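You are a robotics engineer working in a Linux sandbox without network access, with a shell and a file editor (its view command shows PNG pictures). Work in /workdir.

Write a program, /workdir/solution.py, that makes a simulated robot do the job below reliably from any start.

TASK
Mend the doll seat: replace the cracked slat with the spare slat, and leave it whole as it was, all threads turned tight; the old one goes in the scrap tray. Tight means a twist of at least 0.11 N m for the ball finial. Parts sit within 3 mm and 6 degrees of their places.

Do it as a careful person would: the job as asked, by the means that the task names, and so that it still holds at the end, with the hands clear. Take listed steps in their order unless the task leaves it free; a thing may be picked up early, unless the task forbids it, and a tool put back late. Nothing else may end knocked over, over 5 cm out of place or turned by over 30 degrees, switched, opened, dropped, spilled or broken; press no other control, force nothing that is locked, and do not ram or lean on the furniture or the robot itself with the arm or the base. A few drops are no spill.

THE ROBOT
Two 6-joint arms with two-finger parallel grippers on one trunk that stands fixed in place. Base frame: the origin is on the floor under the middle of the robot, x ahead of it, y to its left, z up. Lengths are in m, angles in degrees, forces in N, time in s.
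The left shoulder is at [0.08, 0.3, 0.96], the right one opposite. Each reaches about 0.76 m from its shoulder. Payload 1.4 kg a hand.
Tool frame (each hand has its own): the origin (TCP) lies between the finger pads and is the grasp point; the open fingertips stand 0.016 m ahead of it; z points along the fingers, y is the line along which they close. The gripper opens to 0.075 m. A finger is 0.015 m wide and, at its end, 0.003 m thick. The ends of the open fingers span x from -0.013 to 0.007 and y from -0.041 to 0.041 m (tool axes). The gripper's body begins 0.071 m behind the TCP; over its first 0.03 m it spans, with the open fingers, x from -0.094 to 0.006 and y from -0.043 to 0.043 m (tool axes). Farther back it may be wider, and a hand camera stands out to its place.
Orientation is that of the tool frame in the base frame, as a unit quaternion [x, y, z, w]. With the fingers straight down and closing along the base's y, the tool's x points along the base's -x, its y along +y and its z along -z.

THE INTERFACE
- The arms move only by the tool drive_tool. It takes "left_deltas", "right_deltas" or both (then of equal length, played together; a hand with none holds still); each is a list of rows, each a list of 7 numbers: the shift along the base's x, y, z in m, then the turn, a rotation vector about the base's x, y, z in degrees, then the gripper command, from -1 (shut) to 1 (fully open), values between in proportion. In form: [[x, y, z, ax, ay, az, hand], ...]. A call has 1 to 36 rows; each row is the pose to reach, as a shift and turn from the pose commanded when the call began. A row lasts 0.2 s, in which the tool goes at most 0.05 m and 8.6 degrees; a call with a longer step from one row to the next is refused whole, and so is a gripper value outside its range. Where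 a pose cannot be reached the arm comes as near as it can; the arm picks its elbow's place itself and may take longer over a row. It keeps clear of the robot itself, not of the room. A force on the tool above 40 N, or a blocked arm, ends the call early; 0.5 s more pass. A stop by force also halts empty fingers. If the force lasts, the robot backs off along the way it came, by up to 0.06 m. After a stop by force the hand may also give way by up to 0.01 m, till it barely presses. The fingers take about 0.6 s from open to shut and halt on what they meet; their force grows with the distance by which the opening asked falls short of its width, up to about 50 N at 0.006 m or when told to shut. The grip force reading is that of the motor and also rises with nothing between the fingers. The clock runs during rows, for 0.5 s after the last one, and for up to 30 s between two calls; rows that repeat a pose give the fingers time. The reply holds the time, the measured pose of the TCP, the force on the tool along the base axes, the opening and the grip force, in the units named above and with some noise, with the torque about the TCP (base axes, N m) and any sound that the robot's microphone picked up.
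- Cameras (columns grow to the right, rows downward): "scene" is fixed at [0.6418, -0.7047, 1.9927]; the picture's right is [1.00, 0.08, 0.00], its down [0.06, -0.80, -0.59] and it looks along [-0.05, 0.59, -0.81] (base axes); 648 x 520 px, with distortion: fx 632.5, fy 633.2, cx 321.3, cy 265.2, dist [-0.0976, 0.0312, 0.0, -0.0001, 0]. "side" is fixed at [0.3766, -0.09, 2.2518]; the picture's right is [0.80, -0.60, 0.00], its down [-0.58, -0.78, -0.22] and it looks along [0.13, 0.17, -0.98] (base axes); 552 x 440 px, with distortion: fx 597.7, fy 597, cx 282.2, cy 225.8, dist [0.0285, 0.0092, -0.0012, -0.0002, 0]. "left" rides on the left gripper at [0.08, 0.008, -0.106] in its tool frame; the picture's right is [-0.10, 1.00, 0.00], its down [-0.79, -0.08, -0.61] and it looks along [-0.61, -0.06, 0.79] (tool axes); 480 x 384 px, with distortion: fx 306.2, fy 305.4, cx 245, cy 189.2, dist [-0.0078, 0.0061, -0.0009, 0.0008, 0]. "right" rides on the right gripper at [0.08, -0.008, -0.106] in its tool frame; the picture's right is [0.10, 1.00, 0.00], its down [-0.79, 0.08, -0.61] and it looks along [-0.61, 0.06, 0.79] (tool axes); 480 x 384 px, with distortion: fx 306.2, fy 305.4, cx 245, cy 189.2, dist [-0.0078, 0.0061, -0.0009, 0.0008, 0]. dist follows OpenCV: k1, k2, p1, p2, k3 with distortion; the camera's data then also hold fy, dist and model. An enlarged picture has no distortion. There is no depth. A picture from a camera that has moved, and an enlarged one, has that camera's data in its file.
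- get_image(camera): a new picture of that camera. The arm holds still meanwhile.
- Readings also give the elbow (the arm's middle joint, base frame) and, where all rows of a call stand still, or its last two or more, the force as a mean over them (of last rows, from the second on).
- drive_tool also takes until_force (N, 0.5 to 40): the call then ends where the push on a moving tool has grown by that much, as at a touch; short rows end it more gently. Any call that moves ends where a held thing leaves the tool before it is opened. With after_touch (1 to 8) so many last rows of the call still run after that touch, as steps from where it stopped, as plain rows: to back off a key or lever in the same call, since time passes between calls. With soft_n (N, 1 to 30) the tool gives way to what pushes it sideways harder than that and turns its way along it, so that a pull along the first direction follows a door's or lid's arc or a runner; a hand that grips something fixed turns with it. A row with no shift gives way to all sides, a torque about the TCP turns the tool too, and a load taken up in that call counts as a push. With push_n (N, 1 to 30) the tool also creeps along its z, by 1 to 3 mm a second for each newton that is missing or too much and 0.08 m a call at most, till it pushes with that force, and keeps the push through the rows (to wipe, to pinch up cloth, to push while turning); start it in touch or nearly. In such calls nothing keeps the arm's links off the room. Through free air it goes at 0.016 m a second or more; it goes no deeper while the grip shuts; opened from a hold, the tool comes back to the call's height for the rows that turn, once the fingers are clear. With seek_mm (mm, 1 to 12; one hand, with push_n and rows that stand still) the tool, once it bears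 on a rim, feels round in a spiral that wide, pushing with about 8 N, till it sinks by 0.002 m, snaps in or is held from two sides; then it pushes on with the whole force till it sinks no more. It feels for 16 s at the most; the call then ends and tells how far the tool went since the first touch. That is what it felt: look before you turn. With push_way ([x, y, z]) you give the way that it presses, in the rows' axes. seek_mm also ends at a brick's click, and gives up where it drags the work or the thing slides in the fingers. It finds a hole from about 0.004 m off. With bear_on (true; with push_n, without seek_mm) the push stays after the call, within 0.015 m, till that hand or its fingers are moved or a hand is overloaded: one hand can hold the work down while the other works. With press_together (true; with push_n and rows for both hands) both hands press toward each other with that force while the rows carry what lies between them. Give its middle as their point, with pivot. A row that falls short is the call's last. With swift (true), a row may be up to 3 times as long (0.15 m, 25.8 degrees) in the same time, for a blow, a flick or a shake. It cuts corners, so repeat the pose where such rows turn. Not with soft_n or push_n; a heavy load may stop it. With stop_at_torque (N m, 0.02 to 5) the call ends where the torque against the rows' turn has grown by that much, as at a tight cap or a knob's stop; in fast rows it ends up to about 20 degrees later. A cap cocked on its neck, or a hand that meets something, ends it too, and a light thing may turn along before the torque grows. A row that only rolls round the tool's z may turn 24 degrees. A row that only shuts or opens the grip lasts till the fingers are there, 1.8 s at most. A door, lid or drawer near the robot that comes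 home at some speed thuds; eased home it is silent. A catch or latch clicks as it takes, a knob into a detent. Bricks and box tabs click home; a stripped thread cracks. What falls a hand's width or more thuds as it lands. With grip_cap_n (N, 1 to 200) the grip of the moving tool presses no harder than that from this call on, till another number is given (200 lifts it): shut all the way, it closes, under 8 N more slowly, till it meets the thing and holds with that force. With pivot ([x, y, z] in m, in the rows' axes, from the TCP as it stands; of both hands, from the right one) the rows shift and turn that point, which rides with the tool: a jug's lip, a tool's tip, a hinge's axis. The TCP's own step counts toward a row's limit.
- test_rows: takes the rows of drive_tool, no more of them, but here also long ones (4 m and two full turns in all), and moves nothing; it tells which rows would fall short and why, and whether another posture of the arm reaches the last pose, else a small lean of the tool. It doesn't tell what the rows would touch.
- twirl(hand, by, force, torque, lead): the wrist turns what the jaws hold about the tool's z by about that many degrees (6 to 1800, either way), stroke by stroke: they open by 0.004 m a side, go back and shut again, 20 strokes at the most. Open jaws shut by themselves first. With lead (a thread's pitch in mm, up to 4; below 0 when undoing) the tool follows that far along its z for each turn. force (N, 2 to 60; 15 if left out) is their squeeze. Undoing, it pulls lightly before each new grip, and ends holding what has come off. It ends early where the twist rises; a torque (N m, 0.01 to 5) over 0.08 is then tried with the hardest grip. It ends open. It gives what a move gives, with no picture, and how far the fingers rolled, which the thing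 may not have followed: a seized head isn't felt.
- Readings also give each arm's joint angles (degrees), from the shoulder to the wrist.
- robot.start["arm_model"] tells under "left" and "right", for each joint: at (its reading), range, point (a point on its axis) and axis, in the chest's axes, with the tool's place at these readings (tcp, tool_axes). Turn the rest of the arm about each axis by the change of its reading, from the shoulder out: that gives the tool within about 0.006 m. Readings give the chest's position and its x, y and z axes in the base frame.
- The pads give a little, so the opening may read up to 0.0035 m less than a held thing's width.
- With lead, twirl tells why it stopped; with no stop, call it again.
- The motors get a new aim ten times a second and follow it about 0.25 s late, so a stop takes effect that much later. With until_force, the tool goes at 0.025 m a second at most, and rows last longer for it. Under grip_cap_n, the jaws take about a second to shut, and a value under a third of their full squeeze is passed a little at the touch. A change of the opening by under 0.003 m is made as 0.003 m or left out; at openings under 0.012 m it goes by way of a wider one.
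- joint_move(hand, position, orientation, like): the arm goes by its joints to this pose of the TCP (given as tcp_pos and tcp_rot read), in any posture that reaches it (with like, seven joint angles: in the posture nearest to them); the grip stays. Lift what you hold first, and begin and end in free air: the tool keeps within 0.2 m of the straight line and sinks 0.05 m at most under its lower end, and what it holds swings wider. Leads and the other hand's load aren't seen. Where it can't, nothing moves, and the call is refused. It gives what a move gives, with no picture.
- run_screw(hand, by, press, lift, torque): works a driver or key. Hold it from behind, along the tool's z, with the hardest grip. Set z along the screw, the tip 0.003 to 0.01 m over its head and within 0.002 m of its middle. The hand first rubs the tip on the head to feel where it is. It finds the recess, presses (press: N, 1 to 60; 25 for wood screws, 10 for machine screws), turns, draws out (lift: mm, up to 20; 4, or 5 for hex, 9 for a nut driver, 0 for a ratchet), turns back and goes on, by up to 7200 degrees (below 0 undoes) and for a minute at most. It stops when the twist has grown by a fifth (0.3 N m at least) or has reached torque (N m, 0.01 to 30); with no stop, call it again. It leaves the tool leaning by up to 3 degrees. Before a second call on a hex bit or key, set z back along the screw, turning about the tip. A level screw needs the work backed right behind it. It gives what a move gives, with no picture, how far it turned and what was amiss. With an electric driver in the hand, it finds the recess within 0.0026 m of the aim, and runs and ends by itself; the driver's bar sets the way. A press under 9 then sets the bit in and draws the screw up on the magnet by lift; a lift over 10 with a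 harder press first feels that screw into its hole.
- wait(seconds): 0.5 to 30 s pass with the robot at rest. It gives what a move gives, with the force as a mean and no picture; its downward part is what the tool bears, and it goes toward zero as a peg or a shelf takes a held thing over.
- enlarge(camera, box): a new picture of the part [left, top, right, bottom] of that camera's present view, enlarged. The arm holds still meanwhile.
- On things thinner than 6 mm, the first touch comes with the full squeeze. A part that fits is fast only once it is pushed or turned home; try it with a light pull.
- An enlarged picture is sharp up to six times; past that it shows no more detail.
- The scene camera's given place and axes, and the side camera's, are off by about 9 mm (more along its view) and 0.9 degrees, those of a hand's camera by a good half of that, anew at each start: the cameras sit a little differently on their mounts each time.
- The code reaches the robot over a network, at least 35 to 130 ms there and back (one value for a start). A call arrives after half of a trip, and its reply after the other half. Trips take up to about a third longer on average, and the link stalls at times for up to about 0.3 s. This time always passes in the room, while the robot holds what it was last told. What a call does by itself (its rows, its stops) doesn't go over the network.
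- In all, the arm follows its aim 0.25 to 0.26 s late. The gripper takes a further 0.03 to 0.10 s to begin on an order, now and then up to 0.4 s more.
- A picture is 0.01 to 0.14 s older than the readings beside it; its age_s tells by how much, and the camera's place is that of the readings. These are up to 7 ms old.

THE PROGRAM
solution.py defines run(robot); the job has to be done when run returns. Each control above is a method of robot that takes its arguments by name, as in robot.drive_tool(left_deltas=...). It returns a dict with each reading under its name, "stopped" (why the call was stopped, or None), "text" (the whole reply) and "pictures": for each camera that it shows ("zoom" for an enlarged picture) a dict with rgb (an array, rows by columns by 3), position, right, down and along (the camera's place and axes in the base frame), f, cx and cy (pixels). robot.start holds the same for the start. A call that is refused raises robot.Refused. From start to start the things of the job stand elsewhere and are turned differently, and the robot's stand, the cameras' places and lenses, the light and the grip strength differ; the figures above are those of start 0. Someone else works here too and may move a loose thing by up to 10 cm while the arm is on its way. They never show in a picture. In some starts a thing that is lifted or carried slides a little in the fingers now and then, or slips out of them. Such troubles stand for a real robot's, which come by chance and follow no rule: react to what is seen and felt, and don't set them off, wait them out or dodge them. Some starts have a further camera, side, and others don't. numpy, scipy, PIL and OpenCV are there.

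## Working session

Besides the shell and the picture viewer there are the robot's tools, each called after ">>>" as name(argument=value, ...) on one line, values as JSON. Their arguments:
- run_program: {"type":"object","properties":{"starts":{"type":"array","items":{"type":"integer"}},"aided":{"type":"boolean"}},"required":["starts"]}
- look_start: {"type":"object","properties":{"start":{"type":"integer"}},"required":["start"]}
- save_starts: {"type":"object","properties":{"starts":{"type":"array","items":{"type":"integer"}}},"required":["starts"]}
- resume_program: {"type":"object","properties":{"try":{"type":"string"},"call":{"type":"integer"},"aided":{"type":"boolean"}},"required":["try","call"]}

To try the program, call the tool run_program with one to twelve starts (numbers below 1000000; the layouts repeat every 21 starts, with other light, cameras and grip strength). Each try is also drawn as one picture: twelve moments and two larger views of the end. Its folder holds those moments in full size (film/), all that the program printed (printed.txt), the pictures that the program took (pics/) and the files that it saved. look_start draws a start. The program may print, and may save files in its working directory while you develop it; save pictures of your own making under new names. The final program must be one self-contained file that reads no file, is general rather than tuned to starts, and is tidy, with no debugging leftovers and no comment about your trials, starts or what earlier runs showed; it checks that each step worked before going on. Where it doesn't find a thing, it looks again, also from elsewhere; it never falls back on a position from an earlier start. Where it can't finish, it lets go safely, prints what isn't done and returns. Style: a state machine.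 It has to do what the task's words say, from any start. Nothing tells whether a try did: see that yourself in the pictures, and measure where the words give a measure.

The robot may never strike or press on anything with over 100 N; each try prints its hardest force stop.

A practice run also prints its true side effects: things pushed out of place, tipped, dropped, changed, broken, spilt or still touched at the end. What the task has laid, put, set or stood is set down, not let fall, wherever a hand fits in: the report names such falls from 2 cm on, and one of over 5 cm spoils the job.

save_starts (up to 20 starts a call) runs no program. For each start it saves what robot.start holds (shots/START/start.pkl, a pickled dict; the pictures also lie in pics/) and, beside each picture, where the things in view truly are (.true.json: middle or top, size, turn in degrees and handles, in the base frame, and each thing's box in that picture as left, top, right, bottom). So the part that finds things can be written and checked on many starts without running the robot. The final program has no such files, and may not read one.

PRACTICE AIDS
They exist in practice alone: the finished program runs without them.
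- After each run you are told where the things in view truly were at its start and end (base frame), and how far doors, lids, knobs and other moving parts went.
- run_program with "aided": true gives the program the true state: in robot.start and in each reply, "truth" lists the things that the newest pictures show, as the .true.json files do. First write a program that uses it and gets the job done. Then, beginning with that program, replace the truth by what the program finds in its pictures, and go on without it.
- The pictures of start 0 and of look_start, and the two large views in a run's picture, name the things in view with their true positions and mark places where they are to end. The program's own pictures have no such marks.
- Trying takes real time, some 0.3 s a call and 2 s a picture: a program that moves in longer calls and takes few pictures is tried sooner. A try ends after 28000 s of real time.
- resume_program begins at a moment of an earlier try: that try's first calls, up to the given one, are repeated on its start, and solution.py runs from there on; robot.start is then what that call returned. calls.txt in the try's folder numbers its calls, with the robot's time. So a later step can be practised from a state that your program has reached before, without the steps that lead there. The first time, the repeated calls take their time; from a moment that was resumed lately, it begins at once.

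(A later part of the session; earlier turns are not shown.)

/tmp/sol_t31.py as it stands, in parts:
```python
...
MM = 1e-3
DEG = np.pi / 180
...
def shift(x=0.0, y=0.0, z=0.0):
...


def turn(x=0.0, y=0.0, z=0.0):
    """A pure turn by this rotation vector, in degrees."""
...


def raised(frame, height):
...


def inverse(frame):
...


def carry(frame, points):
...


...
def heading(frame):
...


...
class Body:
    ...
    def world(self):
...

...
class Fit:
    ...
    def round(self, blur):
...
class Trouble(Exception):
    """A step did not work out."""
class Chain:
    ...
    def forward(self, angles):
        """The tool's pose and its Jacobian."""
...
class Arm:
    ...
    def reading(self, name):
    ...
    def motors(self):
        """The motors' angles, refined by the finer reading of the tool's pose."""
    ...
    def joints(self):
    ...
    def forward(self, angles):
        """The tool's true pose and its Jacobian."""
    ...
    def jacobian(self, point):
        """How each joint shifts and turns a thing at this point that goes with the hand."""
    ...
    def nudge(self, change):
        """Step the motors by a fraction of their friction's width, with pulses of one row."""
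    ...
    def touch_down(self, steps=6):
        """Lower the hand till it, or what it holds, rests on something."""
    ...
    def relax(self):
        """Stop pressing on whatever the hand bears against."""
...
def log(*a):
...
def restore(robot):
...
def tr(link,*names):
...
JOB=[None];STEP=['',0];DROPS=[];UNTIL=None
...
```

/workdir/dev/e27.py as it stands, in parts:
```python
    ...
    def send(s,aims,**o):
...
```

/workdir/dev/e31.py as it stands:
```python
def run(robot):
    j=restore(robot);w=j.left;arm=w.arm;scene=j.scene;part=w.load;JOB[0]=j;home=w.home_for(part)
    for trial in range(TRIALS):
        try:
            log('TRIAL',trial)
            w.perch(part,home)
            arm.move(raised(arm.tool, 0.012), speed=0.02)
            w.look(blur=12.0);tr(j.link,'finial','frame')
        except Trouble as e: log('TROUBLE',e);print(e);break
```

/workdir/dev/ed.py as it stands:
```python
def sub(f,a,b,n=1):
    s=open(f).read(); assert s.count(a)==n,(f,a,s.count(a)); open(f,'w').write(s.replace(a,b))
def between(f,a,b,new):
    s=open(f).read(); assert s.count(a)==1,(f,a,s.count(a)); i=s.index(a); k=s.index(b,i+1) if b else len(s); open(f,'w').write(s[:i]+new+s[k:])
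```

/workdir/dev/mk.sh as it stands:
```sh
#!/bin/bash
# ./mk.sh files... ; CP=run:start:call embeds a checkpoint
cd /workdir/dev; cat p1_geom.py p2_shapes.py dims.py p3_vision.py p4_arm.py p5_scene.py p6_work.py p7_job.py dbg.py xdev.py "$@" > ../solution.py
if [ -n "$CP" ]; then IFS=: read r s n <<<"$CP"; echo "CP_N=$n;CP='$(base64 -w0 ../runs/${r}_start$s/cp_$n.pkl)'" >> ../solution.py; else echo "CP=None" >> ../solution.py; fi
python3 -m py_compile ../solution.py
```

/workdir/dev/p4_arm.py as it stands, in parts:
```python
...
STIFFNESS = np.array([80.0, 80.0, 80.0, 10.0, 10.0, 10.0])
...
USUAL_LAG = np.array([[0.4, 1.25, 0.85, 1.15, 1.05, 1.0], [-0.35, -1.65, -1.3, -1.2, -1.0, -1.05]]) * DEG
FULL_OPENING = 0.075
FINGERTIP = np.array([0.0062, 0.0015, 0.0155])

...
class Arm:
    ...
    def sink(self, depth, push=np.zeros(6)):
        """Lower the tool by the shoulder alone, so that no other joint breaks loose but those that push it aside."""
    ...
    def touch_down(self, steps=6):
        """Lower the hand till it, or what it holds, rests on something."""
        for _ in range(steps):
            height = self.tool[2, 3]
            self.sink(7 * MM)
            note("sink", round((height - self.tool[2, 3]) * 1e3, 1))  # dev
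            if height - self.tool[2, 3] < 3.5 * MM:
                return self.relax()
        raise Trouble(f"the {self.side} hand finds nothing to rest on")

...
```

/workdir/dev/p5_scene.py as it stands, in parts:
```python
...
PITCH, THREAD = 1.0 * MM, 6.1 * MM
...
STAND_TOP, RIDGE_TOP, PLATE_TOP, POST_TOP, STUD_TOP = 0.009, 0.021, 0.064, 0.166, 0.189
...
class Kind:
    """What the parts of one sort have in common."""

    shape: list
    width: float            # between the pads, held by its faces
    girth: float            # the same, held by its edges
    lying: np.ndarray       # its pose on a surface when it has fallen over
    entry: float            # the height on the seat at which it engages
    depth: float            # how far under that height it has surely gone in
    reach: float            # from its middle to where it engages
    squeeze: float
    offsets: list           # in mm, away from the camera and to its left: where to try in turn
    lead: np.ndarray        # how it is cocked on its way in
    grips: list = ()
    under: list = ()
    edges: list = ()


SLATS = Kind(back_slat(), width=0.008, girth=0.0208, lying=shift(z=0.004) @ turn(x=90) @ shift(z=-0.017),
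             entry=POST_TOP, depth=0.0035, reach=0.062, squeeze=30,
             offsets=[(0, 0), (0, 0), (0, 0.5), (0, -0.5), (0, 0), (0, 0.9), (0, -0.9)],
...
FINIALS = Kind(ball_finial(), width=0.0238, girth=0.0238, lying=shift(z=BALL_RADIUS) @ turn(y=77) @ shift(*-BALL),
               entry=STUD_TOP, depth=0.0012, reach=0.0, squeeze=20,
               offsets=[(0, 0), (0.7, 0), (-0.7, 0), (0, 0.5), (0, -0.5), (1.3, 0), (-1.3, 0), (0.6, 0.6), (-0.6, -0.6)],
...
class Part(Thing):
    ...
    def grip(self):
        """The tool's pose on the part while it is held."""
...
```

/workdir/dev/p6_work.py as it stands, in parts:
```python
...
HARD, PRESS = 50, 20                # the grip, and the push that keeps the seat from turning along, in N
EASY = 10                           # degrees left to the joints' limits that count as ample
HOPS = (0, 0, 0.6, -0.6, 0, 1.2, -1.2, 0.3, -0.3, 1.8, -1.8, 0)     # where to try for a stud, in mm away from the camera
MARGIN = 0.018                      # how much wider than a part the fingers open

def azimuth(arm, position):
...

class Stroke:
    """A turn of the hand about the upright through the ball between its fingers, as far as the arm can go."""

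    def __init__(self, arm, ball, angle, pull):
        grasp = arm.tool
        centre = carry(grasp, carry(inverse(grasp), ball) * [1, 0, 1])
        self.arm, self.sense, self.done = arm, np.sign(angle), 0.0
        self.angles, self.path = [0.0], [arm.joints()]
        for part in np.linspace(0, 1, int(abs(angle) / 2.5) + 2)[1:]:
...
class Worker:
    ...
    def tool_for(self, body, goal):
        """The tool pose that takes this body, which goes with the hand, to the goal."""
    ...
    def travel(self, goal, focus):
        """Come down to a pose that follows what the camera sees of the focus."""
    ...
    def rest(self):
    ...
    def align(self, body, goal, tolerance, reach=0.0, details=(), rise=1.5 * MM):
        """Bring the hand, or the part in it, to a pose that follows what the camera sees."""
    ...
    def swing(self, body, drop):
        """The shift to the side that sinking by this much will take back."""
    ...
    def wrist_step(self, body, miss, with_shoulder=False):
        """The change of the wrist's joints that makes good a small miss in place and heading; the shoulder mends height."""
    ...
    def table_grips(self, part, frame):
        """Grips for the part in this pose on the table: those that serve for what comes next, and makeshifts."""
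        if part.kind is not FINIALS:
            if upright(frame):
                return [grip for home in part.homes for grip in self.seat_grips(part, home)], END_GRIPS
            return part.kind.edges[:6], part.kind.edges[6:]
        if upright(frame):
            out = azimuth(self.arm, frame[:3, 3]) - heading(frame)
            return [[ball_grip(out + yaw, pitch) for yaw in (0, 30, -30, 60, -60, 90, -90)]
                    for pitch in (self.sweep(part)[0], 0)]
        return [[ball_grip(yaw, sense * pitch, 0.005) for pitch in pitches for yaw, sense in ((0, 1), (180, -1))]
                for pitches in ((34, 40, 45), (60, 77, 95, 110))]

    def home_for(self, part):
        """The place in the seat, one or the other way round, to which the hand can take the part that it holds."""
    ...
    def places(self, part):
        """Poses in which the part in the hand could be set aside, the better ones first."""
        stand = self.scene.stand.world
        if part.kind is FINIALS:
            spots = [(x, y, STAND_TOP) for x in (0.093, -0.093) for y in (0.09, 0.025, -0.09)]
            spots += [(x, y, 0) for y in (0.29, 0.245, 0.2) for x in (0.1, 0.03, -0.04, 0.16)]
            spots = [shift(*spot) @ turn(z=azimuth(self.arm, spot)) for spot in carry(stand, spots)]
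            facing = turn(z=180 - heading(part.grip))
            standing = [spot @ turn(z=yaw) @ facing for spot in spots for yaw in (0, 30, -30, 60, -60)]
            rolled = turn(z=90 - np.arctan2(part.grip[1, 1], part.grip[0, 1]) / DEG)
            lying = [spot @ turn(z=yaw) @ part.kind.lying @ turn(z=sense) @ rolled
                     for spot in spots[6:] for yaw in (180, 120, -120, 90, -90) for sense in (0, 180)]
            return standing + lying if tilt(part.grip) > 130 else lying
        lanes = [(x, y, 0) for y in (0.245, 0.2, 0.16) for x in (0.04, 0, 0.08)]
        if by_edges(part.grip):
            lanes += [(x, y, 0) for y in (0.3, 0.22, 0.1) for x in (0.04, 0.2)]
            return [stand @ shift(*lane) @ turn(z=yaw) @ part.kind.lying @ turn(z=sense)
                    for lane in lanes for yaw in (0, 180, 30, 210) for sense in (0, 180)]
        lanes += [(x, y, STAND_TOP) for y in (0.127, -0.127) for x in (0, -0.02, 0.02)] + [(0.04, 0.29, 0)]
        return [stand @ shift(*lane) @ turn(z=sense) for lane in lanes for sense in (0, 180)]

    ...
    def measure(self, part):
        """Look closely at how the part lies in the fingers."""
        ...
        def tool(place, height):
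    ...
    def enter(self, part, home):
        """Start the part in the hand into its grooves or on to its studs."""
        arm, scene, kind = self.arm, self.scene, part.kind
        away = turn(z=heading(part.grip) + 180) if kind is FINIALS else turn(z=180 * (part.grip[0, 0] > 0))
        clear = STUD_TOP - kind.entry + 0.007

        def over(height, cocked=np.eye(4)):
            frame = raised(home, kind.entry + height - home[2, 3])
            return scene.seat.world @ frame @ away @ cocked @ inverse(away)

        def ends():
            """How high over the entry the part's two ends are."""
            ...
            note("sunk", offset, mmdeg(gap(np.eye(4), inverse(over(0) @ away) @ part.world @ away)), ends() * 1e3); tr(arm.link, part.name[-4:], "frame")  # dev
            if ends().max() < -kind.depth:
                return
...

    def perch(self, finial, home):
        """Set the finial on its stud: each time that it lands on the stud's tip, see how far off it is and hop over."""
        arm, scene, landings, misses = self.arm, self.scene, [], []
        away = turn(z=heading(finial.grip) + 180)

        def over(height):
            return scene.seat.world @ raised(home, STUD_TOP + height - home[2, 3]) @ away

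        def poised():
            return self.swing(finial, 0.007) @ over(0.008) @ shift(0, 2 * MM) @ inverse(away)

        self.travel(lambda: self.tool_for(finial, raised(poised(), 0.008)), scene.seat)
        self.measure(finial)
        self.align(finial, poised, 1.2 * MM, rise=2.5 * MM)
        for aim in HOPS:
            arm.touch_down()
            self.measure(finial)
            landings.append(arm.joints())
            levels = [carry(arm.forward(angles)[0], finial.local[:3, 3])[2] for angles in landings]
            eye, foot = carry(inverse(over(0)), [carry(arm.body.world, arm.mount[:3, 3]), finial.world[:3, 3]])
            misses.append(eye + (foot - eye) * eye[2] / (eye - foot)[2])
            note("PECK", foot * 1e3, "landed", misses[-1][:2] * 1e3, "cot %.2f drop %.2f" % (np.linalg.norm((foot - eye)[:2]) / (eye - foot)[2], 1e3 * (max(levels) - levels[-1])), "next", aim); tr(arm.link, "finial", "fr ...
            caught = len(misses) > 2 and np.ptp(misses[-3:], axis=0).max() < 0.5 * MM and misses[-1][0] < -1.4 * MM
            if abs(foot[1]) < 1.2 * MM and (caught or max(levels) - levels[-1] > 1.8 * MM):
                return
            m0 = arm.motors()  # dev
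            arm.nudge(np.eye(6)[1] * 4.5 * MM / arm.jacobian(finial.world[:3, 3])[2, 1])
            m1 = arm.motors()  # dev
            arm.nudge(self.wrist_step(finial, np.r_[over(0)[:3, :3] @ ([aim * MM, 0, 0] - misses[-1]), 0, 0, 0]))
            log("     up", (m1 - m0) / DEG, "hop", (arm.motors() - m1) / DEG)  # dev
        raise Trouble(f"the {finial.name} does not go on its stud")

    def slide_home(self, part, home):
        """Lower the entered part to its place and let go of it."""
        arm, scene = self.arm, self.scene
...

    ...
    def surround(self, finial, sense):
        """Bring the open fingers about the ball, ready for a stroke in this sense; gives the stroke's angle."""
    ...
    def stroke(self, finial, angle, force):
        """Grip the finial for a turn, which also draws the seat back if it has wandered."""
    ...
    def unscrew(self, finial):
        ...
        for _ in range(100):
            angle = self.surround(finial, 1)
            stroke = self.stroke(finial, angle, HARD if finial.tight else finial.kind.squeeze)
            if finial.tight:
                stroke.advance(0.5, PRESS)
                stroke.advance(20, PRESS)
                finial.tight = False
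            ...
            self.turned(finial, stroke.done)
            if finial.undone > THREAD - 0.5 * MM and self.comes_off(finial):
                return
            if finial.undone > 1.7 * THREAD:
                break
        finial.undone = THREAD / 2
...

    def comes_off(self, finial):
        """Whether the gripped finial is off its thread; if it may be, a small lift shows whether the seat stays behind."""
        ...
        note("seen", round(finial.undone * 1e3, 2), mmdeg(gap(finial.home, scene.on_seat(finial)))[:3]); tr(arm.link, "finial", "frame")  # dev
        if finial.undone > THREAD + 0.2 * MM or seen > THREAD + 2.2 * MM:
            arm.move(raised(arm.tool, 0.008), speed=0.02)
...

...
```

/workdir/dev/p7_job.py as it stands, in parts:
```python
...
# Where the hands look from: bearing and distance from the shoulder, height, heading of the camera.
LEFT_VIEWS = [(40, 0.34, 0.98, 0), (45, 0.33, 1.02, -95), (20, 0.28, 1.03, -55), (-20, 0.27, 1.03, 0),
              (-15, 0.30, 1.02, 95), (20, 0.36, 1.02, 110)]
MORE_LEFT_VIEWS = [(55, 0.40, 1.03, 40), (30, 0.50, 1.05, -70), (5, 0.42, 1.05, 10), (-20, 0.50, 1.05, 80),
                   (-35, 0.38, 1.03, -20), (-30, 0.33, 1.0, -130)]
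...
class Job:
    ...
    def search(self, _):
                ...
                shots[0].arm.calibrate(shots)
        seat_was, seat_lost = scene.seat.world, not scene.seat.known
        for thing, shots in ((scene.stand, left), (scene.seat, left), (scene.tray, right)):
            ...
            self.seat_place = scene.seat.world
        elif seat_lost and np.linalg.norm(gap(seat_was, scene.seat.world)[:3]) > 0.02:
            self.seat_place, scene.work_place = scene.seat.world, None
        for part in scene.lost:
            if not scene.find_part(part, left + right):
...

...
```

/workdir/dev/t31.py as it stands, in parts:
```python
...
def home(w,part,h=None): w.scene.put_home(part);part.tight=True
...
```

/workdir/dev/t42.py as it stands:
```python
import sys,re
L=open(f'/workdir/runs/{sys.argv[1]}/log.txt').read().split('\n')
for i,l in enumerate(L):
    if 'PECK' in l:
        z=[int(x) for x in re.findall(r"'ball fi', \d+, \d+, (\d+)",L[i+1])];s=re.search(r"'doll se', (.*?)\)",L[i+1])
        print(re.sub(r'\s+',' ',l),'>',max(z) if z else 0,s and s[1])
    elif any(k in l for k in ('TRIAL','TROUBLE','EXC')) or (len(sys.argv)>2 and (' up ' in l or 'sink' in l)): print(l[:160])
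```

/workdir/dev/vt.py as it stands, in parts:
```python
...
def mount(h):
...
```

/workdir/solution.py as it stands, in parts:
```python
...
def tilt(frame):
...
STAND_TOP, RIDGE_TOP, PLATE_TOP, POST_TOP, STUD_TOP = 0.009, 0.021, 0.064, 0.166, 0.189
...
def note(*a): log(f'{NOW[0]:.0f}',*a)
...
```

```bash
cd /workdir/dev; cat > e32.py <<'EOF'
def run(robot):
    j=restore(robot);w=j.left;arm=w.arm;scene=j.scene;part=w.load;JOB[0]=j;home=w.home_for(part)
    def probe(tag):
        log(tag,(arm.tool[:3,3]*1e3).round(),'lag',arm.lag[:,1]/DEG,'ahead',(arm.aim-arm.motors())/DEG,'mm/deg',arm.forward(arm.joints())[1][2,1]*DEG*1e3)
        m0=arm.motors();aim=m0+arm.lag.mean(0);aim[1]=m0[1]
        for sg,n in ((1,9),(-1,16),(1,14)):
            out=[]
            for k in range(n):
                aim=aim+np.eye(6)[1]*sg*0.45*DEG;arm.send([aim]*2);m=arm.motors()
                out.append('%.2f/%.2f/%.0f'%((aim-m)[1]/DEG,(m-m0)[1]/DEG,arm.reading('force')[2]))
            log('  ',sg,' '.join(out),(m-m0)/DEG)
        arm.relax()
    w.travel(lambda: w.tool_for(part, raised(scene.seat.world@home,0.05)), scene.seat)
    probe('far')
    w.rest();probe('rest')
EOF
CP=038:2:1261 ./mk.sh e32.py
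```

```text
(no output)
```

>>> resume_program(try="038_start2", call=1261, aided=true)

```text
start 2: the program ran to its end; ended at 1747 s after 87 calls; force stops 0; side effects: dc finial1 is still touched; picture: runs/048_start2/film.png
truly, at the start (base frame, m): doll seat frame middle [0.501, 0.189, 0.815], turned -7.0 degrees; spare slat middle [0.256, 0.422, 0.746], turned -53.0 degrees; back slat middle [0.508, 0.248, 0.835], turned -7.0 degrees; back slat middle [0.508, 0.248, 0.869], turned -7.0 degrees; top rail middle [0.508, 0.248, 0.903], turned -7.0 degrees; ball finial middle [0.437, 0.257, 0.916], turned -7.0 degrees; ball finial middle [0.579, 0.239, 0.916], turned -7.0 degrees; cracked slat middle [0.508, 0.248, 0.801], turned -7.0 degrees; scrap top [0.688, -0.031, 0.724], turned -38.0 degrees; slat stand middle [0.28, 0.44, 0.73], turned -53.0 degrees; scrap tray middle [0.688, -0.031, 0.737], turned -38.0 degrees
truly, at the end (base frame, m): doll seat frame middle [0.506, 0.205, 0.815], turned -13.0 degrees; spare slat middle [0.52, 0.262, 0.801], turned 167.0 degrees; back slat middle [0.519, 0.263, 0.835], turned -13.0 degrees; back slat middle [0.519, 0.263, 0.869], turned -13.0 degrees; top rail middle [0.519, 0.263, 0.903], turned -13.0 degrees; ball finial middle [0.327, 0.52, 0.976], turned 5.0 degrees; cracked slat middle [0.686, -0.014, 0.728], turned 95.0 degrees; scrap top [0.688, -0.031, 0.724], turned -38.0 degrees; slat stand middle [0.28, 0.441, 0.73], turned -53.0 degrees
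```

```bash
cd /workdir/dev; cut -c1-330 ../runs/048_start2/log.txt
```

```text
      look#1264 [-2.4 -0.3 -0.4  2.7 -2.  -2.7] seat [522. 269.] -11 seat:11/11 toprai:51/51 leftfi:22/22
      look#1266 [-2.3 -0.3 -0.4  2.7 -1.7 -2.8] seat [522. 269.] -11 seat:11/11 toprai:55/55 leftfi:22/22
far [587. 252. 980.] lag [ 1.41 -1.71] ahead [-0.58  1.84  0.23 -0.96 -0.19 -0.19] mm/deg -8.74761857447702
   1 0.46/-0.01/-2 0.89/0.01/-2 1.38/-0.03/-4 1.00/0.80/-6 1.34/0.91/4 1.43/1.27/-4 1.75/1.40/4 1.69/1.91/-3 1.16/2.89/-5 [ 0.    2.89  0.5  -0.29  0.01  0.04]
   -1 0.60/3.00/2 0.25/2.90/-4 -0.21/2.91/-5 -0.65/2.90/-0 -1.13/2.93/3 -1.47/2.82/-3 -1.92/2.82/0 -1.84/2.29/-1 -2.23/2.23/-3 -2.36/1.91/-3 -2.36/1.46/-1 -2.07/0.72/1 -2.49/0.69/-3 -2.12/-0.13/2 -2.22/-0.48/-2 -1.71/-1.44/5 [-0.02 -1.44 -0.38  0.26  0.01  0.01]
   1 -1.22/-1.48/3 -0.76/-1.49/3 -0.33/-1.47/4 0.15/-1.50/-0 0.62/-1.52/-2 1.10/-1.55/-6 1.48/-1.48/1 1.62/-1.17/-3 1.88/-0.98/-1 1.21/0.14/-5 1.57/0.23/2 2.01/0.24/1 1.70/1.00/-2 2.09/1.06/0 [ 0.    1.06  0.63 -0.19  0.02  0.04]
rest [ 318.  520. 1001.] lag [ 1.41 -1.6 ] ahead [ 0.11 -0.01 -0.11  0.3   0.25  0.  ] mm/deg -5.613776239110505
   1 0.39/0.06/-2 0.82/0.08/-4 1.25/0.10/-0 1.35/0.45/-0 1.16/1.09/-2 1.27/1.43/-2 1.33/1.82/-1 1.32/2.28/-2 1.07/2.98/-3 [-0.1   2.98  0.12 -0.06 -0.02  0.02]
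   -1 0.65/2.95/-1 0.25/2.90/-2 -0.23/2.93/-2 -0.65/2.90/-2 -1.08/2.88/0 -1.51/2.86/-1 -1.91/2.81/-2 -1.71/2.16/1 -2.11/2.11/-1 -1.57/1.12/0 -1.82/0.92/1 -1.75/0.40/2 -1.87/0.07/0 -1.87/-0.38/1 -2.00/-0.70/1 -1.81/-1.34/0 [-0.01 -1.34 -0.3   0.01 -0.04  0.  ]
   1 -1.37/-1.33/3 -0.92/-1.33/1 -0.47/-1.33/1 -0.05/-1.30/-1 0.38/-1.28/2 0.75/-1.20/-1 1.23/-1.23/-1 1.31/-0.86/-0 1.49/-0.59/0 1.05/0.30/-2 1.08/0.72/-2 1.19/1.06/-2 1.31/1.39/-1 1.05/2.10/-3 [-0.09  2.1   0.01 -0.07 -0.01  0.02]
```

```bash
cd /workdir/dev; python3 - <<'EOF'
from ed import *
between('p4_arm.py','''        for _ in range(steps):
            height = self.tool[2, 3]
''','''                return self.relax()''','''        lever = abs(self.forward(self.joints())[1][2, 1])
        stride = lever * (self.lag[0, 1] / 2 + TOUCH * lever / STIFFNESS[1])
        for _ in range(steps):
            height = self.tool[2, 3]
            self.sink(stride)
            note("sink", round((height - self.tool[2, 3]) * 1e3, 1), "of", round(stride * 1e3, 1))  # dev
            if height - self.tool[2, 3] < 0.3 * stride:
''')
sub('p4_arm.py','''FULL_OPENING = 0.075
''','''TOUCH = 2.5     # the push, in N, beyond what it takes to get the shoulder moving
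FULL_OPENING = 0.075
''')
EOF
CP=038:2:1261 ./mk.sh e31.py; echo 'TRIALS=5' >> ../solution.py
```

```text
(no output)
```

>>> resume_program(try="038_start2", call=1261, aided=true)

```text
start 2: the program ran to its end; ended at 2189 s after 550 calls; force stops 0; side effects: dc finial1 is still touched; picture: runs/049_start2/film.png
truly, at the start (base frame, m): doll seat frame middle [0.501, 0.189, 0.815], turned -7.0 degrees; spare slat middle [0.256, 0.422, 0.746], turned -53.0 degrees; back slat middle [0.508, 0.248, 0.835], turned -7.0 degrees; back slat middle [0.508, 0.248, 0.869], turned -7.0 degrees; top rail middle [0.508, 0.248, 0.903], turned -7.0 degrees; ball finial middle [0.437, 0.257, 0.916], turned -7.0 degrees; ball finial middle [0.579, 0.239, 0.916], turned -7.0 degrees; cracked slat middle [0.508, 0.248, 0.801], turned -7.0 degrees; scrap top [0.688, -0.031, 0.724], turned -38.0 degrees; slat stand middle [0.28, 0.44, 0.73], turned -53.0 degrees; scrap tray middle [0.688, -0.031, 0.737], turned -38.0 degrees
truly, at the end (base frame, m): doll seat frame middle [0.503, 0.206, 0.815], turned -13.0 degrees; spare slat middle [0.516, 0.263, 0.801], turned 167.0 degrees; back slat middle [0.515, 0.263, 0.835], turned -13.0 degrees; back slat middle [0.515, 0.263, 0.869], turned -13.0 degrees; top rail middle [0.515, 0.263, 0.903], turned -13.0 degrees; ball finial middle [0.587, 0.247, 0.931], turned 20.0 degrees; cracked slat middle [0.686, -0.014, 0.728], turned 95.0 degrees; scrap top [0.688, -0.031, 0.724], turned -38.0 degrees; doll seat leaflet middle [0.902, 0.144, 0.853], turned -37.0 degrees; scrap tray middle [0.688, -0.031, 0.737], turned -38.0 degrees; slat stand middle [0.28, 0.441, 0.73], turned -53.0 degrees
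```

```bash
cd /workdir/dev; python3 t42.py 049_start2 v | head -70
```

```text
TRIAL 0
1665 sink 9.0 of 12.7
1666 sink 1.4 of 12.7
1667 PECK [-2.37 1.32 1.66] landed [1.31 1.01] cot 2.23 drop 0.00 next 0 > 925 506, 205, 815, -13.0, 0
     up [ 0.04 -0.63 -0.    0.01 -0.03  0.01] hop [ 0.02  0.01 -0.11  0.08 -0.44  0.2 ]
1679 sink 7.3 of 12.7
1680 sink 0.4 of 12.7
1681 PECK [-3.17 0.56 0.91] landed [-1.16 0.38] cot 2.21 drop 0.75 next 0 > 924 506, 205, 815, -13.0, 0
     up [-0.06 -0.52  0.21  0.04 -0.01 -0.04] hop [ 0.03 -0.01 -0.02 -0.11  0.26 -0.08]
1693 sink 5.0 of 12.7
1695 sink 0.5 of 12.7
1696 PECK [-2.14 0.93 1.34] landed [0.84 0.68] cot 2.24 drop 0.92 next 0.6 > 924 506, 205, 815, -13.0, 0
     up [-0.   -0.5  -0.09  0.09 -0.01 -0.03] hop [-0.04 -0.06  0.02 -0.1  -0.2   0.11]
1711 sink 8.6 of 12.7
1712 sink 0.5 of 12.7
1713 PECK [-2.85 0.25 -1.29] landed [-5.7 0.5] cot 2.21 drop 3.18 next -0.6 > 922 506, 205, 815, -13.0, 0
TRIAL 1
1736 sink 9.0 of 12.6
1738 sink 0.5 of 12.6
1739 PECK [-0.9 1.82 1.81] landed [3.15 1.55] cot 2.24 drop 0.00 next 0 > 925 505, 206, 815, -13.0, 0
     up [-0.01 -0.52 -0.06  0.01  0.04  0.  ] hop [-0.05  0.   -0.09  0.52 -0.93  0.4 ]
1752 sink 5.5 of 12.6
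1753 sink 0.2 of 12.6
1754 PECK [-4.41 1.22 1.59] landed [-0.97 0.96] cot 2.17 drop 0.21 next 0 > 925 505, 206, 815, -13.0, 0
     up [ 0.02 -0.55 -0.09  0.05 -0.    0.1 ] hop [-0.02 -0.08  0.08 -0.34  0.11 -0.03]
1761 sink 7.5 of 12.7
1762 sink 0.8 of 12.7
1763 PECK [-2.71 0.51 1.13] landed [-0.24 0.33] cot 2.20 drop 1.04 next 0.6 > 924 505, 206, 815, -13.0, 0
     up [-0.01 -0.48 -0.05  0.04  0.02  0.02] hop [-0.06 -0.08  0.03 -0.18  0.22 -0.01]
1776 sink 8.6 of 12.7
1777 sink 0.6 of 12.7
1778 PECK [-2. -0.13 -1.66] landed [-5.66 0.14] cot 2.21 drop 3.31 next -0.6 > 922 506, 206, 815, -13.0, 0
TRIAL 2
1803 sink 8.4 of 12.6
1804 sink 0.2 of 12.6
1805 PECK [-0.65 2.42 1.86] landed [3.66 2.12] cot 2.32 drop 0.00 next 0 > 925 506, 206, 815, -13.0, 0
     up [-0.03 -0.59 -0.15  0.05 -0.03  0.03] hop [-0.05  0.01  0.    0.21 -1.17  0.59]
1819 sink 6.0 of 12.6
1821 sink 0.2 of 12.6
1822 PECK [-3.52 0.13 1.89] landed [ 0.68 -0.18] cot 2.23 drop 0.00 next 0 > 925 506, 206, 815, -13.0, 0
     up [ 0.01 -0.37 -0.12  0.08 -0.02  0.02] hop [-0.01 -0.07  0.08  0.12 -0.12  0.07]
1836 sink 5.3 of 12.6
1838 sink 0.2 of 12.6
1839 PECK [-3.91 0.71 2.05] landed [0.63 0.36] cot 2.22 drop 0.16 next 0.6 > 925 506, 206, 815, -13.0, 0
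     up [-0.02 -0.49 -0.11  0.01 -0.05 -0.01] hop [ 0.03 -0.03  0.02 -0.06 -0.08  0.  ]
1847 sink 6.3 of 12.6
1848 sink 0.4 of 12.6
1849 PECK [-3.33 0.3 1.95] landed [ 0.99 -0.03] cot 2.22 drop 0.00 next -0.6 > 925 506, 206, 815, -13.0, 0
     up [ 0.03 -0.48  0.04  0.04  0.05  0.07] hop [ 0.01 -0.01  0.    0.32 -0.36  0.16]
1860 sink 5.1 of 12.6
1862 sink 0.2 of 12.6
1863 PECK [-4.45 0.61 2. ] landed [-0.1 0.28] cot 2.18 drop 0.31 next 0 > 925 506, 206, 815, -13.0, 0
     up [-0.05 -0.51 -0.16  0.04 -0.03 -0.  ] hop [ 0.01 -0.05  0.1  -0.21  0.02 -0.02]
1875 sink 6.8 of 12.6
1877 sink 0.3 of 12.6
1878 PECK [-3.56 0.17 1.92] landed [ 0.65 -0.16] cot 2.20 drop 0.26 next 1.2 > 925 506, 206, 815, -13.0, 0
     up [ 0.06 -0.55 -0.08  0.05 -0.05 -0.01] hop [ 0.01 -0.01 -0.08 -0.01  0.13 -0.  ]
1890 sink 7.7 of 12.6
1892 sink 0.5 of 12.6
1893 PECK [-2.69 0.53 1.19] landed [-0.08 0.33] cot 2.21 drop 1.09 next -1.2 > 924 506, 206, 815, -13.0, 0
     up [-0.01 -0.55 -0.08  0.06 -0.01 -0.03] hop [-0.07 -0.11  0.05  0.13 -0.29  0.12]
1906 sink 6.2 of 12.6
1908 sink 0.3 of 12.6
1909 PECK [-3.08 0.69 1.63] landed [0.47 0.43] cot 2.19 drop 0.74 next 0.3 > 925 506, 206, 815, -13.0, 0
     up [-0.02 -0.14 -0.12  0.06 -0.01 -0.02] hop [ 0.02 -0.06  0.05 -0.12 -0.19  0.01]
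1923 sink 4.1 of 12.6
1925 sink 2.1 of 12.6
1926 PECK [-1.95 0.14 -1.16] landed [-4.46 0.31] cot 2.17 drop 3.45 next -0.3 > 922 505, 206, 815, -13.0, 0
TRIAL 3
1948 sink 9.1 of 12.5
```

```bash
cd /workdir/dev; python3 t42.py 049_start2 | cut -c1-120
```

```text
TRIAL 0
1667 PECK [-2.37 1.32 1.66] landed [1.31 1.01] cot 2.23 drop 0.00 next 0 > 925 506, 205, 815, -13.0, 0
1681 PECK [-3.17 0.56 0.91] landed [-1.16 0.38] cot 2.21 drop 0.75 next 0 > 924 506, 205, 815, -13.0, 0
1696 PECK [-2.14 0.93 1.34] landed [0.84 0.68] cot 2.24 drop 0.92 next 0.6 > 924 506, 205, 815, -13.0, 0
1713 PECK [-2.85 0.25 -1.29] landed [-5.7 0.5] cot 2.21 drop 3.18 next -0.6 > 922 506, 205, 815, -13.0, 0
TRIAL 1
1739 PECK [-0.9 1.82 1.81] landed [3.15 1.55] cot 2.24 drop 0.00 next 0 > 925 505, 206, 815, -13.0, 0
1754 PECK [-4.41 1.22 1.59] landed [-0.97 0.96] cot 2.17 drop 0.21 next 0 > 925 505, 206, 815, -13.0, 0
1763 PECK [-2.71 0.51 1.13] landed [-0.24 0.33] cot 2.20 drop 1.04 next 0.6 > 924 505, 206, 815, -13.0, 0
1778 PECK [-2. -0.13 -1.66] landed [-5.66 0.14] cot 2.21 drop 3.31 next -0.6 > 922 506, 206, 815, -13.0, 0
TRIAL 2
1805 PECK [-0.65 2.42 1.86] landed [3.66 2.12] cot 2.32 drop 0.00 next 0 > 925 506, 206, 815, -13.0, 0
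1822 PECK [-3.52 0.13 1.89] landed [ 0.68 -0.18] cot 2.23 drop 0.00 next 0 > 925 506, 206, 815, -13.0, 0
1839 PECK [-3.91 0.71 2.05] landed [0.63 0.36] cot 2.22 drop 0.16 next 0.6 > 925 506, 206, 815, -13.0, 0
1849 PECK [-3.33 0.3 1.95] landed [ 0.99 -0.03] cot 2.22 drop 0.00 next -0.6 > 925 506, 206, 815, -13.0, 0
1863 PECK [-4.45 0.61 2. ] landed [-0.1 0.28] cot 2.18 drop 0.31 next 0 > 925 506, 206, 815, -13.0, 0
1878 PECK [-3.56 0.17 1.92] landed [ 0.65 -0.16] cot 2.20 drop 0.26 next 1.2 > 925 506, 206, 815, -13.0, 0
1893 PECK [-2.69 0.53 1.19] landed [-0.08 0.33] cot 2.21 drop 1.09 next -1.2 > 924 506, 206, 815, -13.0, 0
1909 PECK [-3.08 0.69 1.63] landed [0.47 0.43] cot 2.19 drop 0.74 next 0.3 > 925 506, 206, 815, -13.0, 0
1926 PECK [-1.95 0.14 -1.16] landed [-4.46 0.31] cot 2.17 drop 3.45 next -0.3 > 922 505, 206, 815, -13.0, 0
TRIAL 3
1951 PECK [-1.26 2.01 1.6 ] landed [2.38 1.65] cot 2.29 drop 0.00 next 0 > 925 504, 206, 815, -13.0, 0
1961 PECK [-3.56 0.76 1.59] landed [-0.04 0.4 ] cot 2.23 drop 0.18 next 0 > 925 504, 206, 815, -13.0, 0
1978 PECK [-3.44 0.67 1.62] landed [0.14 0.32] cot 2.23 drop 0.17 next 0.6 > 925 504, 206, 815, -13.0, 0
1994 PECK [-2.45 0.37 1.25] landed [0.34 0.09] cot 2.24 drop 0.52 next -0.6 > 925 504, 206, 815, -13.0, 0
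2006 PECK [-2.56 0.11 1.28] landed [ 0.29 -0.17] cot 2.23 drop 0.55 next 0 > 924 504, 206, 815, -13.0, 0
2018 PECK [-1.18 0.11 -1.29] landed [-4.05 0.37] cot 2.23 drop 3.03 next 1.2 > 922 504, 206, 815, -13.0, 0
TRIAL 4
2032 PECK [-2. 2.74 1.51] landed [1.57 2.41] cot 2.37 drop 0.00 next 0 > 925 504, 206, 815, -13.0, 0
2048 PECK [-3.2 0.21 1.58] landed [ 0.48 -0.15] cot 2.34 drop 0.52 next 0 > 925 504, 206, 815, -13.0, 0
2060 PECK [-3.29 0.27 1.59] landed [ 0.4 -0.09] cot 2.33 drop 0.59 next 0.6 > 925 504, 206, 815, -13.0, 0
2075 PECK [-3.21 0.83 1.7 ] landed [0.74 0.45] cot 2.34 drop 0.23 next -0.6 > 925 504, 206, 815, -13.0, 0
2092 PECK [-3.71 -0.14 1.57] landed [-0.1 -0.51] cot 2.32 drop 0.80 next 0 > 925 504, 206, 815, -13.0, 0
2109 PECK [-3.3 0.62 1.48] landed [0.11 0.28] cot 2.32 drop 0.82 next 1.2 > 925 504, 206, 815, -13.0, 0
2120 PECK [-1.88 0.24 0.9 ] landed [0.23 0.04] cot 2.35 drop 1.57 next -1.2 > 924 504, 206, 815, -13.0, 0
2137 PECK [-2.61 -0.42 1.53] landed [ 0.93 -0.78] cot 2.32 drop 0.86 next 0.3 > 925 504, 206, 815, -13.0, 0
2154 PECK [-2.85 -0.14 1.64] landed [ 0.92 -0.51] cot 2.31 drop 0.67 next -0.3 > 925 504, 206, 815, -13.0, 0
2170 PECK [-3.11 0.37 1.38] landed [0.03 0.05] cot 2.29 drop 0.84 next 1.8 > 925 504, 206, 815, -13.0, 0
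2186 PECK [-1.06 0.13 -1.56] landed [-4.66 0.48] cot 2.32 drop 3.48 next -1.8 > 922 503, 206, 815, -13.0, 0
```

```bash
cd /workdir/dev; cat > t43.py <<'EOF'
import numpy as np
rng=np.random.default_rng(0)
def bayes(L,cot):
    x,y=np.meshgrid(np.arange(-5,6,.1),np.arange(-1,1.01,.1))
    cost=((x-0.4*cot)/(0.7*cot))**2+(y/0.25)**2
    for a,b,d in L:
        off=np.hypot(x-a,y-b)
        cost+=np.minimum(((d-np.clip(1.2-0.65*off,0,1))/0.35)**2,4)+PEN*np.exp(-(off/0.5)**2)
    return x.flat[cost.argmin()],y.flat[cost.argmin()]
H=(0,0,.6,-.6,0,1.2,-1.2,.3,-.3,1.8,-1.8,0)*3
def sim(mode,cot,cx):
    c=np.array([cx,rng.normal(0,.15)]);p=np.array([rng.normal(-0,1.2),2+rng.normal(0,.5)]);L=[];lv=[]
    for k in range(30):
        off=np.linalg.norm(p-c)
        if off<.45: return k+1
        d=np.clip(1.35-.75*off,0,1.1);lv.append(-d+rng.normal(0,.2));dk=max(lv)-lv[-1]
        land=p+[-cot*d+rng.normal(0,.1*cot+.1),rng.normal(0,.12)]
        if mode=='list': step=np.array([H[k],0])-land
        else:
            L.append(land);top=np.percentile(lv,80)
            S=[(a+cot*max(top-l,0),b,top-l) for (a,b),l in zip(L,lv)]
            step=np.array(bayes(S,cot))-S[-1][:2]
        p=p+step+rng.normal(0,[.2+.12*cot,.3])
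    return 31
for cot,cx in ((.85,0),(.85,-.8),(.85,1),(2.2,0),(2.2,1.2),(2.2,2.3),(2.2,-1.5),(2.2,3.3)):
    r=[]
    for mode,PEN in (('list',0),('b',1),('b',2),('b',4)):
        n=np.array([sim(mode,cot,cx) for _ in range(150)]);r.append('%.1f/%.2f'%(n.mean(),(n>14).mean()))
    print(cot,cx,r)
EOF
python3 t43.py
```

```text
0.85 0 ['4.6/0.04', '3.9/0.01', '3.6/0.00', '3.5/0.00']
0.85 -0.8 ['10.3/0.26', '6.1/0.01', '5.9/0.02', '5.9/0.00']
0.85 1 ['7.1/0.13', '4.3/0.01', '4.3/0.01', '4.6/0.01']
2.2 0 ['6.9/0.15', '6.1/0.03', '5.9/0.03', '5.4/0.01']
2.2 1.2 ['8.1/0.17', '4.2/0.02', '4.7/0.03', '4.6/0.03']
2.2 2.3 ['19.2/0.55', '5.5/0.01', '6.1/0.04', '5.7/0.02']
2.2 -1.5 ['14.4/0.37', '7.1/0.02', '7.7/0.06', '7.4/0.07']
2.2 3.3 ['30.3/0.97', '7.6/0.07', '7.7/0.05', '7.6/0.07']
```

```bash
cd /workdir/dev; python3 - <<'EOF'
from ed import *
between('p6_work.py','''    def perch(self, finial, home):''','''    def slide_home(self''','''    def perch(self, finial, home):
        """Set the finial on its stud: each time that it lands on the stud's tip, see how far off it is and hop over."""
        arm, scene, landings, sights = self.arm, self.scene, [], []
        away = turn(z=heading(finial.grip) + 180)

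        def over(height):
            return scene.seat.world @ raised(home, STUD_TOP + height - home[2, 3]) @ away

        def poised():
            return self.swing(finial, 0.007) @ over(0.008) @ shift(0, 2 * MM) @ inverse(away)

        self.travel(lambda: self.tool_for(finial, raised(poised(), 0.008)), scene.seat)
        self.measure(finial)
        self.align(finial, poised, 1.2 * MM, rise=2.5 * MM)
        for _ in range(18):
            arm.touch_down()
            self.measure(finial)
            eye, foot = carry(inverse(over(0)), [carry(arm.body.world, arm.mount[:3, 3]), finial.world[:3, 3]])
            slant = (foot - eye)[:2] / (eye - foot)[2]
            landings.append(arm.joints())
            sights.append(foot[:2] + slant * foot[2])
            levels = np.array([carry(arm.forward(angles)[0], finial.local[:3, 3])[2] for angles in landings])
            depths = np.maximum(np.percentile(levels, 80) - levels, 0)
            spots = sights + depths[:, None] * slant
            aim = likely_stud(spots, depths, slant[0])
            note("PECK", foot * 1e3, "spot", spots[-1] * 1e3, "cot %.2f drop %.2f" % (slant[0], 1e3 * depths[-1]), "next", aim * 1e3); tr(arm.link, "finial", "frame")  # dev
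            caught = len(sights) > 2 and np.ptp(sights[-3:], axis=0).max() < 0.5 * MM and sights[-1][0] < -2 * MM * slant[0]
            if abs(foot[1]) < 1.2 * MM and (caught or depths[-1] > 1.8 * MM):
                return
            arm.nudge(np.eye(6)[1] * 4.5 * MM / arm.jacobian(finial.world[:3, 3])[2, 1])
            arm.nudge(self.wrist_step(finial, np.r_[over(0)[:3, :2] @ (aim - spots[-1]), 0, 0, 0]))
        raise Trouble(f"the {finial.name} does not go on its stud")

''')
sub('p6_work.py','''HOPS = (0, 0, 0.6, -0.6, 0, 1.2, -1.2, 0.3, -0.3, 1.8, -1.8, 0)     # where to try for a stud, in mm away from the camera
''','')
sub('p6_work.py','''class Stroke:''','''def likely_stud(spots, depths, slant):
    """Where a stud most likely is, by how deep its tip came into the mouth of a finial that landed at these spots."""
    x, y = np.meshgrid(np.arange(-5, 6, 0.1), np.arange(-1, 1.05, 0.1))
    cost = (x / slant - 0.4) ** 2 / 0.7 ** 2 + y ** 2 / 0.25 ** 2
    for spot, depth in zip(spots / MM, depths / MM):
        off = np.hypot(x - spot[0], y - spot[1])
        cost += np.minimum((depth - np.clip(1.2 - 0.65 * off, 0, 1)) ** 2 / 0.35 ** 2, 4) + 3 * np.exp(-4 * off ** 2)
    return np.array([x.flat[cost.argmin()], y.flat[cost.argmin()]]) * MM


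class Stroke:''')
# enter is for bars only
between('p6_work.py','''        """Start the part in the hand into its grooves or on to its studs."""''','''        clear = STUD_TOP''','''        """Start the bar in the hand into its grooves or on to its studs."""
        arm, scene, kind = self.arm, self.scene, part.kind
        away = turn(z=180 * (part.grip[0, 0] > 0))
''')
between('p5_scene.py','''               entry=STUD_TOP, depth=0.0012''','''END_GRIPS''','''               entry=STUD_TOP, reach=0.0, squeeze=20)
''')
sub('p5_scene.py','''    depth: float            # how far under that height it has surely gone in
''','')
sub('p5_scene.py','''    offsets: list           # in mm, away from the camera and to its left: where to try in turn
    lead: np.ndarray        # how it is cocked on its way in
''','''    offsets: list = ()      # in mm, away from the camera and to its left: where to try in turn
    lead: np.ndarray = None     # how it is cocked on its way in
''')
sub('p5_scene.py',' depth=0.0035,','',2)
sub('p6_work.py','-kind.depth','-3.5 * MM')
# unscrew
between('p6_work.py','''            angle = self.surround(finial, 1)
''','''            stroke = self.stroke(finial, angle, HARD if''','''            angle = self.surround(finial, 1)
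            still_on = 360 * (THREAD - 0.22 * MM - finial.undone) / PITCH
            if 15 < still_on < angle < still_on + 100:
                angle = still_on
''')
sub('p6_work.py','''            if finial.undone > THREAD - 0.5 * MM and self.comes_off(finial):
                return
''','''            if finial.undone > THREAD - 0.5 * MM and self.comes_off(finial):
                return
            finial.tight = finial.undone > THREAD + 0.2 * MM
''')
sub('p6_work.py','''        if finial.undone > THREAD + 0.2 * MM or seen > THREAD + 2.2 * MM:''','''        if finial.undone > THREAD - 0.18 * MM or seen > THREAD + 2.2 * MM:''')
sub('p7_job.py','''(45, 0.33, 1.02, -95)''','''(38, 0.33, 1.02, -95)''')
sub('p7_job.py','''(55, 0.40, 1.03, 40)''','''(35, 0.42, 1.03, 60)''')
EOF
grep -n "seen\|lift " ../runs/038_start{0,3,9,11,2,5}/log.txt | cut -c1-100 | head -60
```

```text
../runs/038_start0/log.txt:69:281 seen 5.67 [-1.06 -0.43  7.  ]
../runs/038_start0/log.txt:80:305 seen 6.14 [-1.14 -0.93  7.44]
../runs/038_start0/log.txt:91:328 seen 6.61 [-1.06 -0.86  7.26]
../runs/038_start0/log.txt:94:332 lift 14.7
../runs/038_start0/log.txt:199:648 seen 5.89 [-1.98 -1.22  7.62]
../runs/038_start0/log.txt:210:669 seen 6.25 [-1.62 -1.15  8.  ]
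../runs/038_start0/log.txt:219:TROUBLE 691.0 remove Missing('the seat is not to be seen') ['remove',
../runs/038_start0/log.txt:251:844 seen 7.03 [ 4.68 -0.49  5.5 ]
../runs/038_start0/log.txt:254:847 lift 18.6
../runs/038_start3/log.txt:71:292 seen 5.67 [-0.25 -0.93  7.14]
../runs/038_start3/log.txt:84:318 seen 6.14 [ 0.09 -0.94  7.15]
../runs/038_start3/log.txt:99:352 seen 6.61 [ 0.11 -0.82  7.57]
../runs/038_start3/log.txt:102:356 lift 15.4
../runs/038_start3/log.txt:208:645 seen 5.72 [-1.34 -1.51  7.72]
../runs/038_start3/log.txt:221:668 seen 6.0 [-1.31 -1.55  7.99]
../runs/038_start3/log.txt:234:689 seen 6.25 [-1.16 -0.95  7.7 ]
../runs/038_start3/log.txt:243:TROUBLE 703.8 remove Missing('the seat is not to be seen') ['remove',
../runs/038_start9/log.txt:69:279 seen 5.67 [-1.19 -0.8   6.3 ]
../runs/038_start9/log.txt:82:303 seen 6.14 [-0.74 -0.68  6.43]
../runs/038_start9/log.txt:93:322 seen 6.61 [-0.8  -0.55  6.64]
../runs/038_start9/log.txt:96:326 lift 14.1
../runs/038_start9/log.txt:175:564 seen 5.69 [-0.85 -1.68  6.71]
../runs/038_start9/log.txt:186:585 seen 6.08 [-0.43 -1.69  6.83]
../runs/038_start9/log.txt:193:TROUBLE 600.7 remove Missing('the seat is not to be seen') ['remove',
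../runs/038_start11/log.txt:79:305 seen 5.67 [ 1.39 -1.62  8.99]
../runs/038_start11/log.txt:82:308 lift 6.8
../runs/038_start11/log.txt:93:332 seen 6.14 [ 1.53 -1.27  9.22]
../runs/038_start11/log.txt:96:335 lift 17.6
../runs/038_start11/log.txt:208:627 seen 5.67 [-0.03 -1.25  6.22]
../runs/038_start11/log.txt:217:641 seen 5.97 [ 0.04 -0.29  5.8 ]
../runs/038_start11/log.txt:232:668 seen 6.28 [ 0.17 -1.36  7.08]
../runs/038_start11/log.txt:241:TROUBLE 682.9 remove Missing('the seat is not to be seen') ['remove'
../runs/038_start11/log.txt:289:880 seen 6.92 [-5.16  0.03  8.77]
../runs/038_start11/log.txt:292:886 lift 15.4
../runs/038_start11/log.txt:312:TROUBLE 926.1 remove Missing('the seat is not to be seen') ['remove'
../runs/038_start2/log.txt:71:291 seen 5.67 [-0.23 -1.04  7.26]
../runs/038_start2/log.txt:82:315 seen 6.14 [ 0.03 -1.24  7.76]
../runs/038_start2/log.txt:93:336 seen 6.61 [-0.21 -1.19  7.78]
../runs/038_start2/log.txt:96:340 lift 14.2
../runs/038_start2/log.txt:222:683 seen 5.83 [-1.96 -1.93  7.6 ]
../runs/038_start2/log.txt:233:702 seen 6.08 [-1.93 -2.13  8.44]
../runs/038_start2/log.txt:236:705 lift 15.3
../runs/038_start5/log.txt:69:283 seen 5.67 [-0.28 -0.9   7.07]
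../runs/038_start5/log.txt:80:307 seen 6.14 [ 0.07 -0.78  7.43]
../runs/038_start5/log.txt:91:330 seen 6.61 [ 0.11 -0.86  7.54]
../runs/038_start5/log.txt:94:334 lift 15.3
../runs/038_start5/log.txt:180:598 seen 5.89 [-0.7  -2.15  8.5 ]
../runs/038_start5/log.txt:183:601 lift 8.9
../runs/038_start5/log.txt:194:621 seen 6.33 [-0.52 -1.06  7.64]
../runs/038_start5/log.txt:197:624 lift 13.1
```

```bash
cd /workdir/dev; python3 - <<'EOF'
from ed import *
between('p7_job.py','''        elif seat_lost and np.linalg.norm''','''        for part in scene.lost:''','''        elif seat_lost:
            scene.work_place = None
''')
sub('p7_job.py','seat_was, seat_lost = scene.seat.world, not scene.seat.known','seat_lost = not scene.seat.known')
between('p6_work.py','''            spots = [(x, y, STAND_TOP) for x in (0.093''','''            return standing + lying if''','''            rims = [(x, y, STAND_TOP) for x in (0.093, -0.093) for y in (0.09, 0.025, -0.09)]
            spots = [(x, y, 0) for y in (0.29, 0.245, 0.2) for x in (0.1, 0.03, -0.04, 0.16)]
            rims, spots = ([shift(*spot) @ turn(z=azimuth(self.arm, spot)) for spot in carry(stand, group)]
                           for group in (rims, spots))
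            facing = turn(z=180 - heading(part.grip))
            standing = [spot @ turn(z=yaw) @ facing
                        for spot in rims * bool(tilt(part.grip) > 165) + spots for yaw in (0, 30, -30, 60, -60)]
            rolled = turn(z=90 - np.arctan2(part.grip[1, 1], part.grip[0, 1]) / DEG)
            lying = [spot @ turn(z=yaw) @ part.kind.lying @ turn(z=sense) @ rolled
                     for spot in spots for yaw in (180, 120, -120, 90, -90) for sense in (0, 180)]
''')
EOF
CP=038:8:325 ./mk.sh e27.py; echo 'GR=[(4,35.5,10),(4,35.5,20)];WD=0.008;SQ=40;WATCH=0' >> ../solution.py
```

```text
(no output)
```

>>> resume_program(try="038_start8", call=325, aided=true)

```text
start 8: the program ran to its end; ended at 708 s after 32 calls; force stops 0; side effects: none; picture: runs/050_start8/film.png
truly, at the start (base frame, m): doll seat frame middle [0.371, 0.044, 0.815], turned -8.0 degrees; spare slat middle [0.217, 0.318, 0.746], turned -47.0 degrees; back slat middle [0.379, 0.103, 0.835], turned -8.0 degrees; back slat middle [0.379, 0.103, 0.869], turned -8.0 degrees; top rail middle [0.379, 0.103, 0.903], turned -8.0 degrees; ball finial middle [0.308, 0.113, 0.916], turned -8.0 degrees; ball finial middle [0.451, 0.092, 0.916], turned -8.0 degrees; cracked slat middle [0.379, 0.103, 0.801], turned -8.0 degrees; scrap top [0.601, -0.12, 0.724], turned -50.0 degrees; slat stand middle [0.239, 0.339, 0.73], turned -47.0 degrees; scrap tray middle [0.601, -0.12, 0.737], turned -50.0 degrees
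truly, at the end (base frame, m): doll seat frame middle [0.373, 0.045, 0.815], turned -8.0 degrees; spare slat middle [0.217, 0.318, 0.746], turned -47.0 degrees; back slat middle [0.381, 0.104, 0.835], turned -8.0 degrees; back slat middle [0.381, 0.104, 0.869], turned -8.0 degrees; top rail middle [0.451, 0.468, 0.736], turned -48.0 degrees; ball finial middle [0.371, 0.33, 0.744], turned 118.0 degrees; ball finial middle [0.323, 0.287, 0.744], turned 4.0 degrees; cracked slat middle [0.381, 0.104, 0.801], turned -8.0 degrees; scrap top [0.601, -0.12, 0.724], turned -50.0 degrees; slat stand middle [0.239, 0.339, 0.73], turned -47.0 degrees; scrap tray middle [0.601, -0.12, 0.737], turned -50.0 degrees
```

```bash
cd /workdir/dev; grep -v "look#\|align" ../runs/050_start8/log.txt | cut -c1-150
```

```text
clasp 0.0072 45.6
   send 684.5 9 op 0.0072 44.8 None
684 out 32.9 [ 0.41  1.54 32.82 -0.41 -0.45  0.12]
      truth ('doll se', 373, 45, 815, -8.0, 0) ('top rai', 381, 103, 935, -8.0, 1)
      truth ('top rai', 381, 103, 935, -8.0, 1)
684 place [ 40. 245.   0.   0.   0.   0.]
   send 690.4 20 op 0.0072 44.8 None
   send 694.9 12 op 0.007 44.8 None
   in hand [ 2.08 -0.03 -1.11  0.47  0.4  -0.14]
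      truth ('top rai', 443, 467, 757, -47.0, 1)
   send 699.4 7 op 0.007 44.3 None
   send 701.2 4 op 0.007 44.3 None
   send 703.1 5 op 0.007 44.1 None
703 sink 0.7 of 10.2
   send 704.2 2 op 0.007 44.7 None
704 down [ 2.94  7.62 13.95  0.34 -0.47  0.08]
      truth ('top rai', 451, 468, 736, -48.0, 1)
   send 705.7 2 op 0.0259 0.0 None
```

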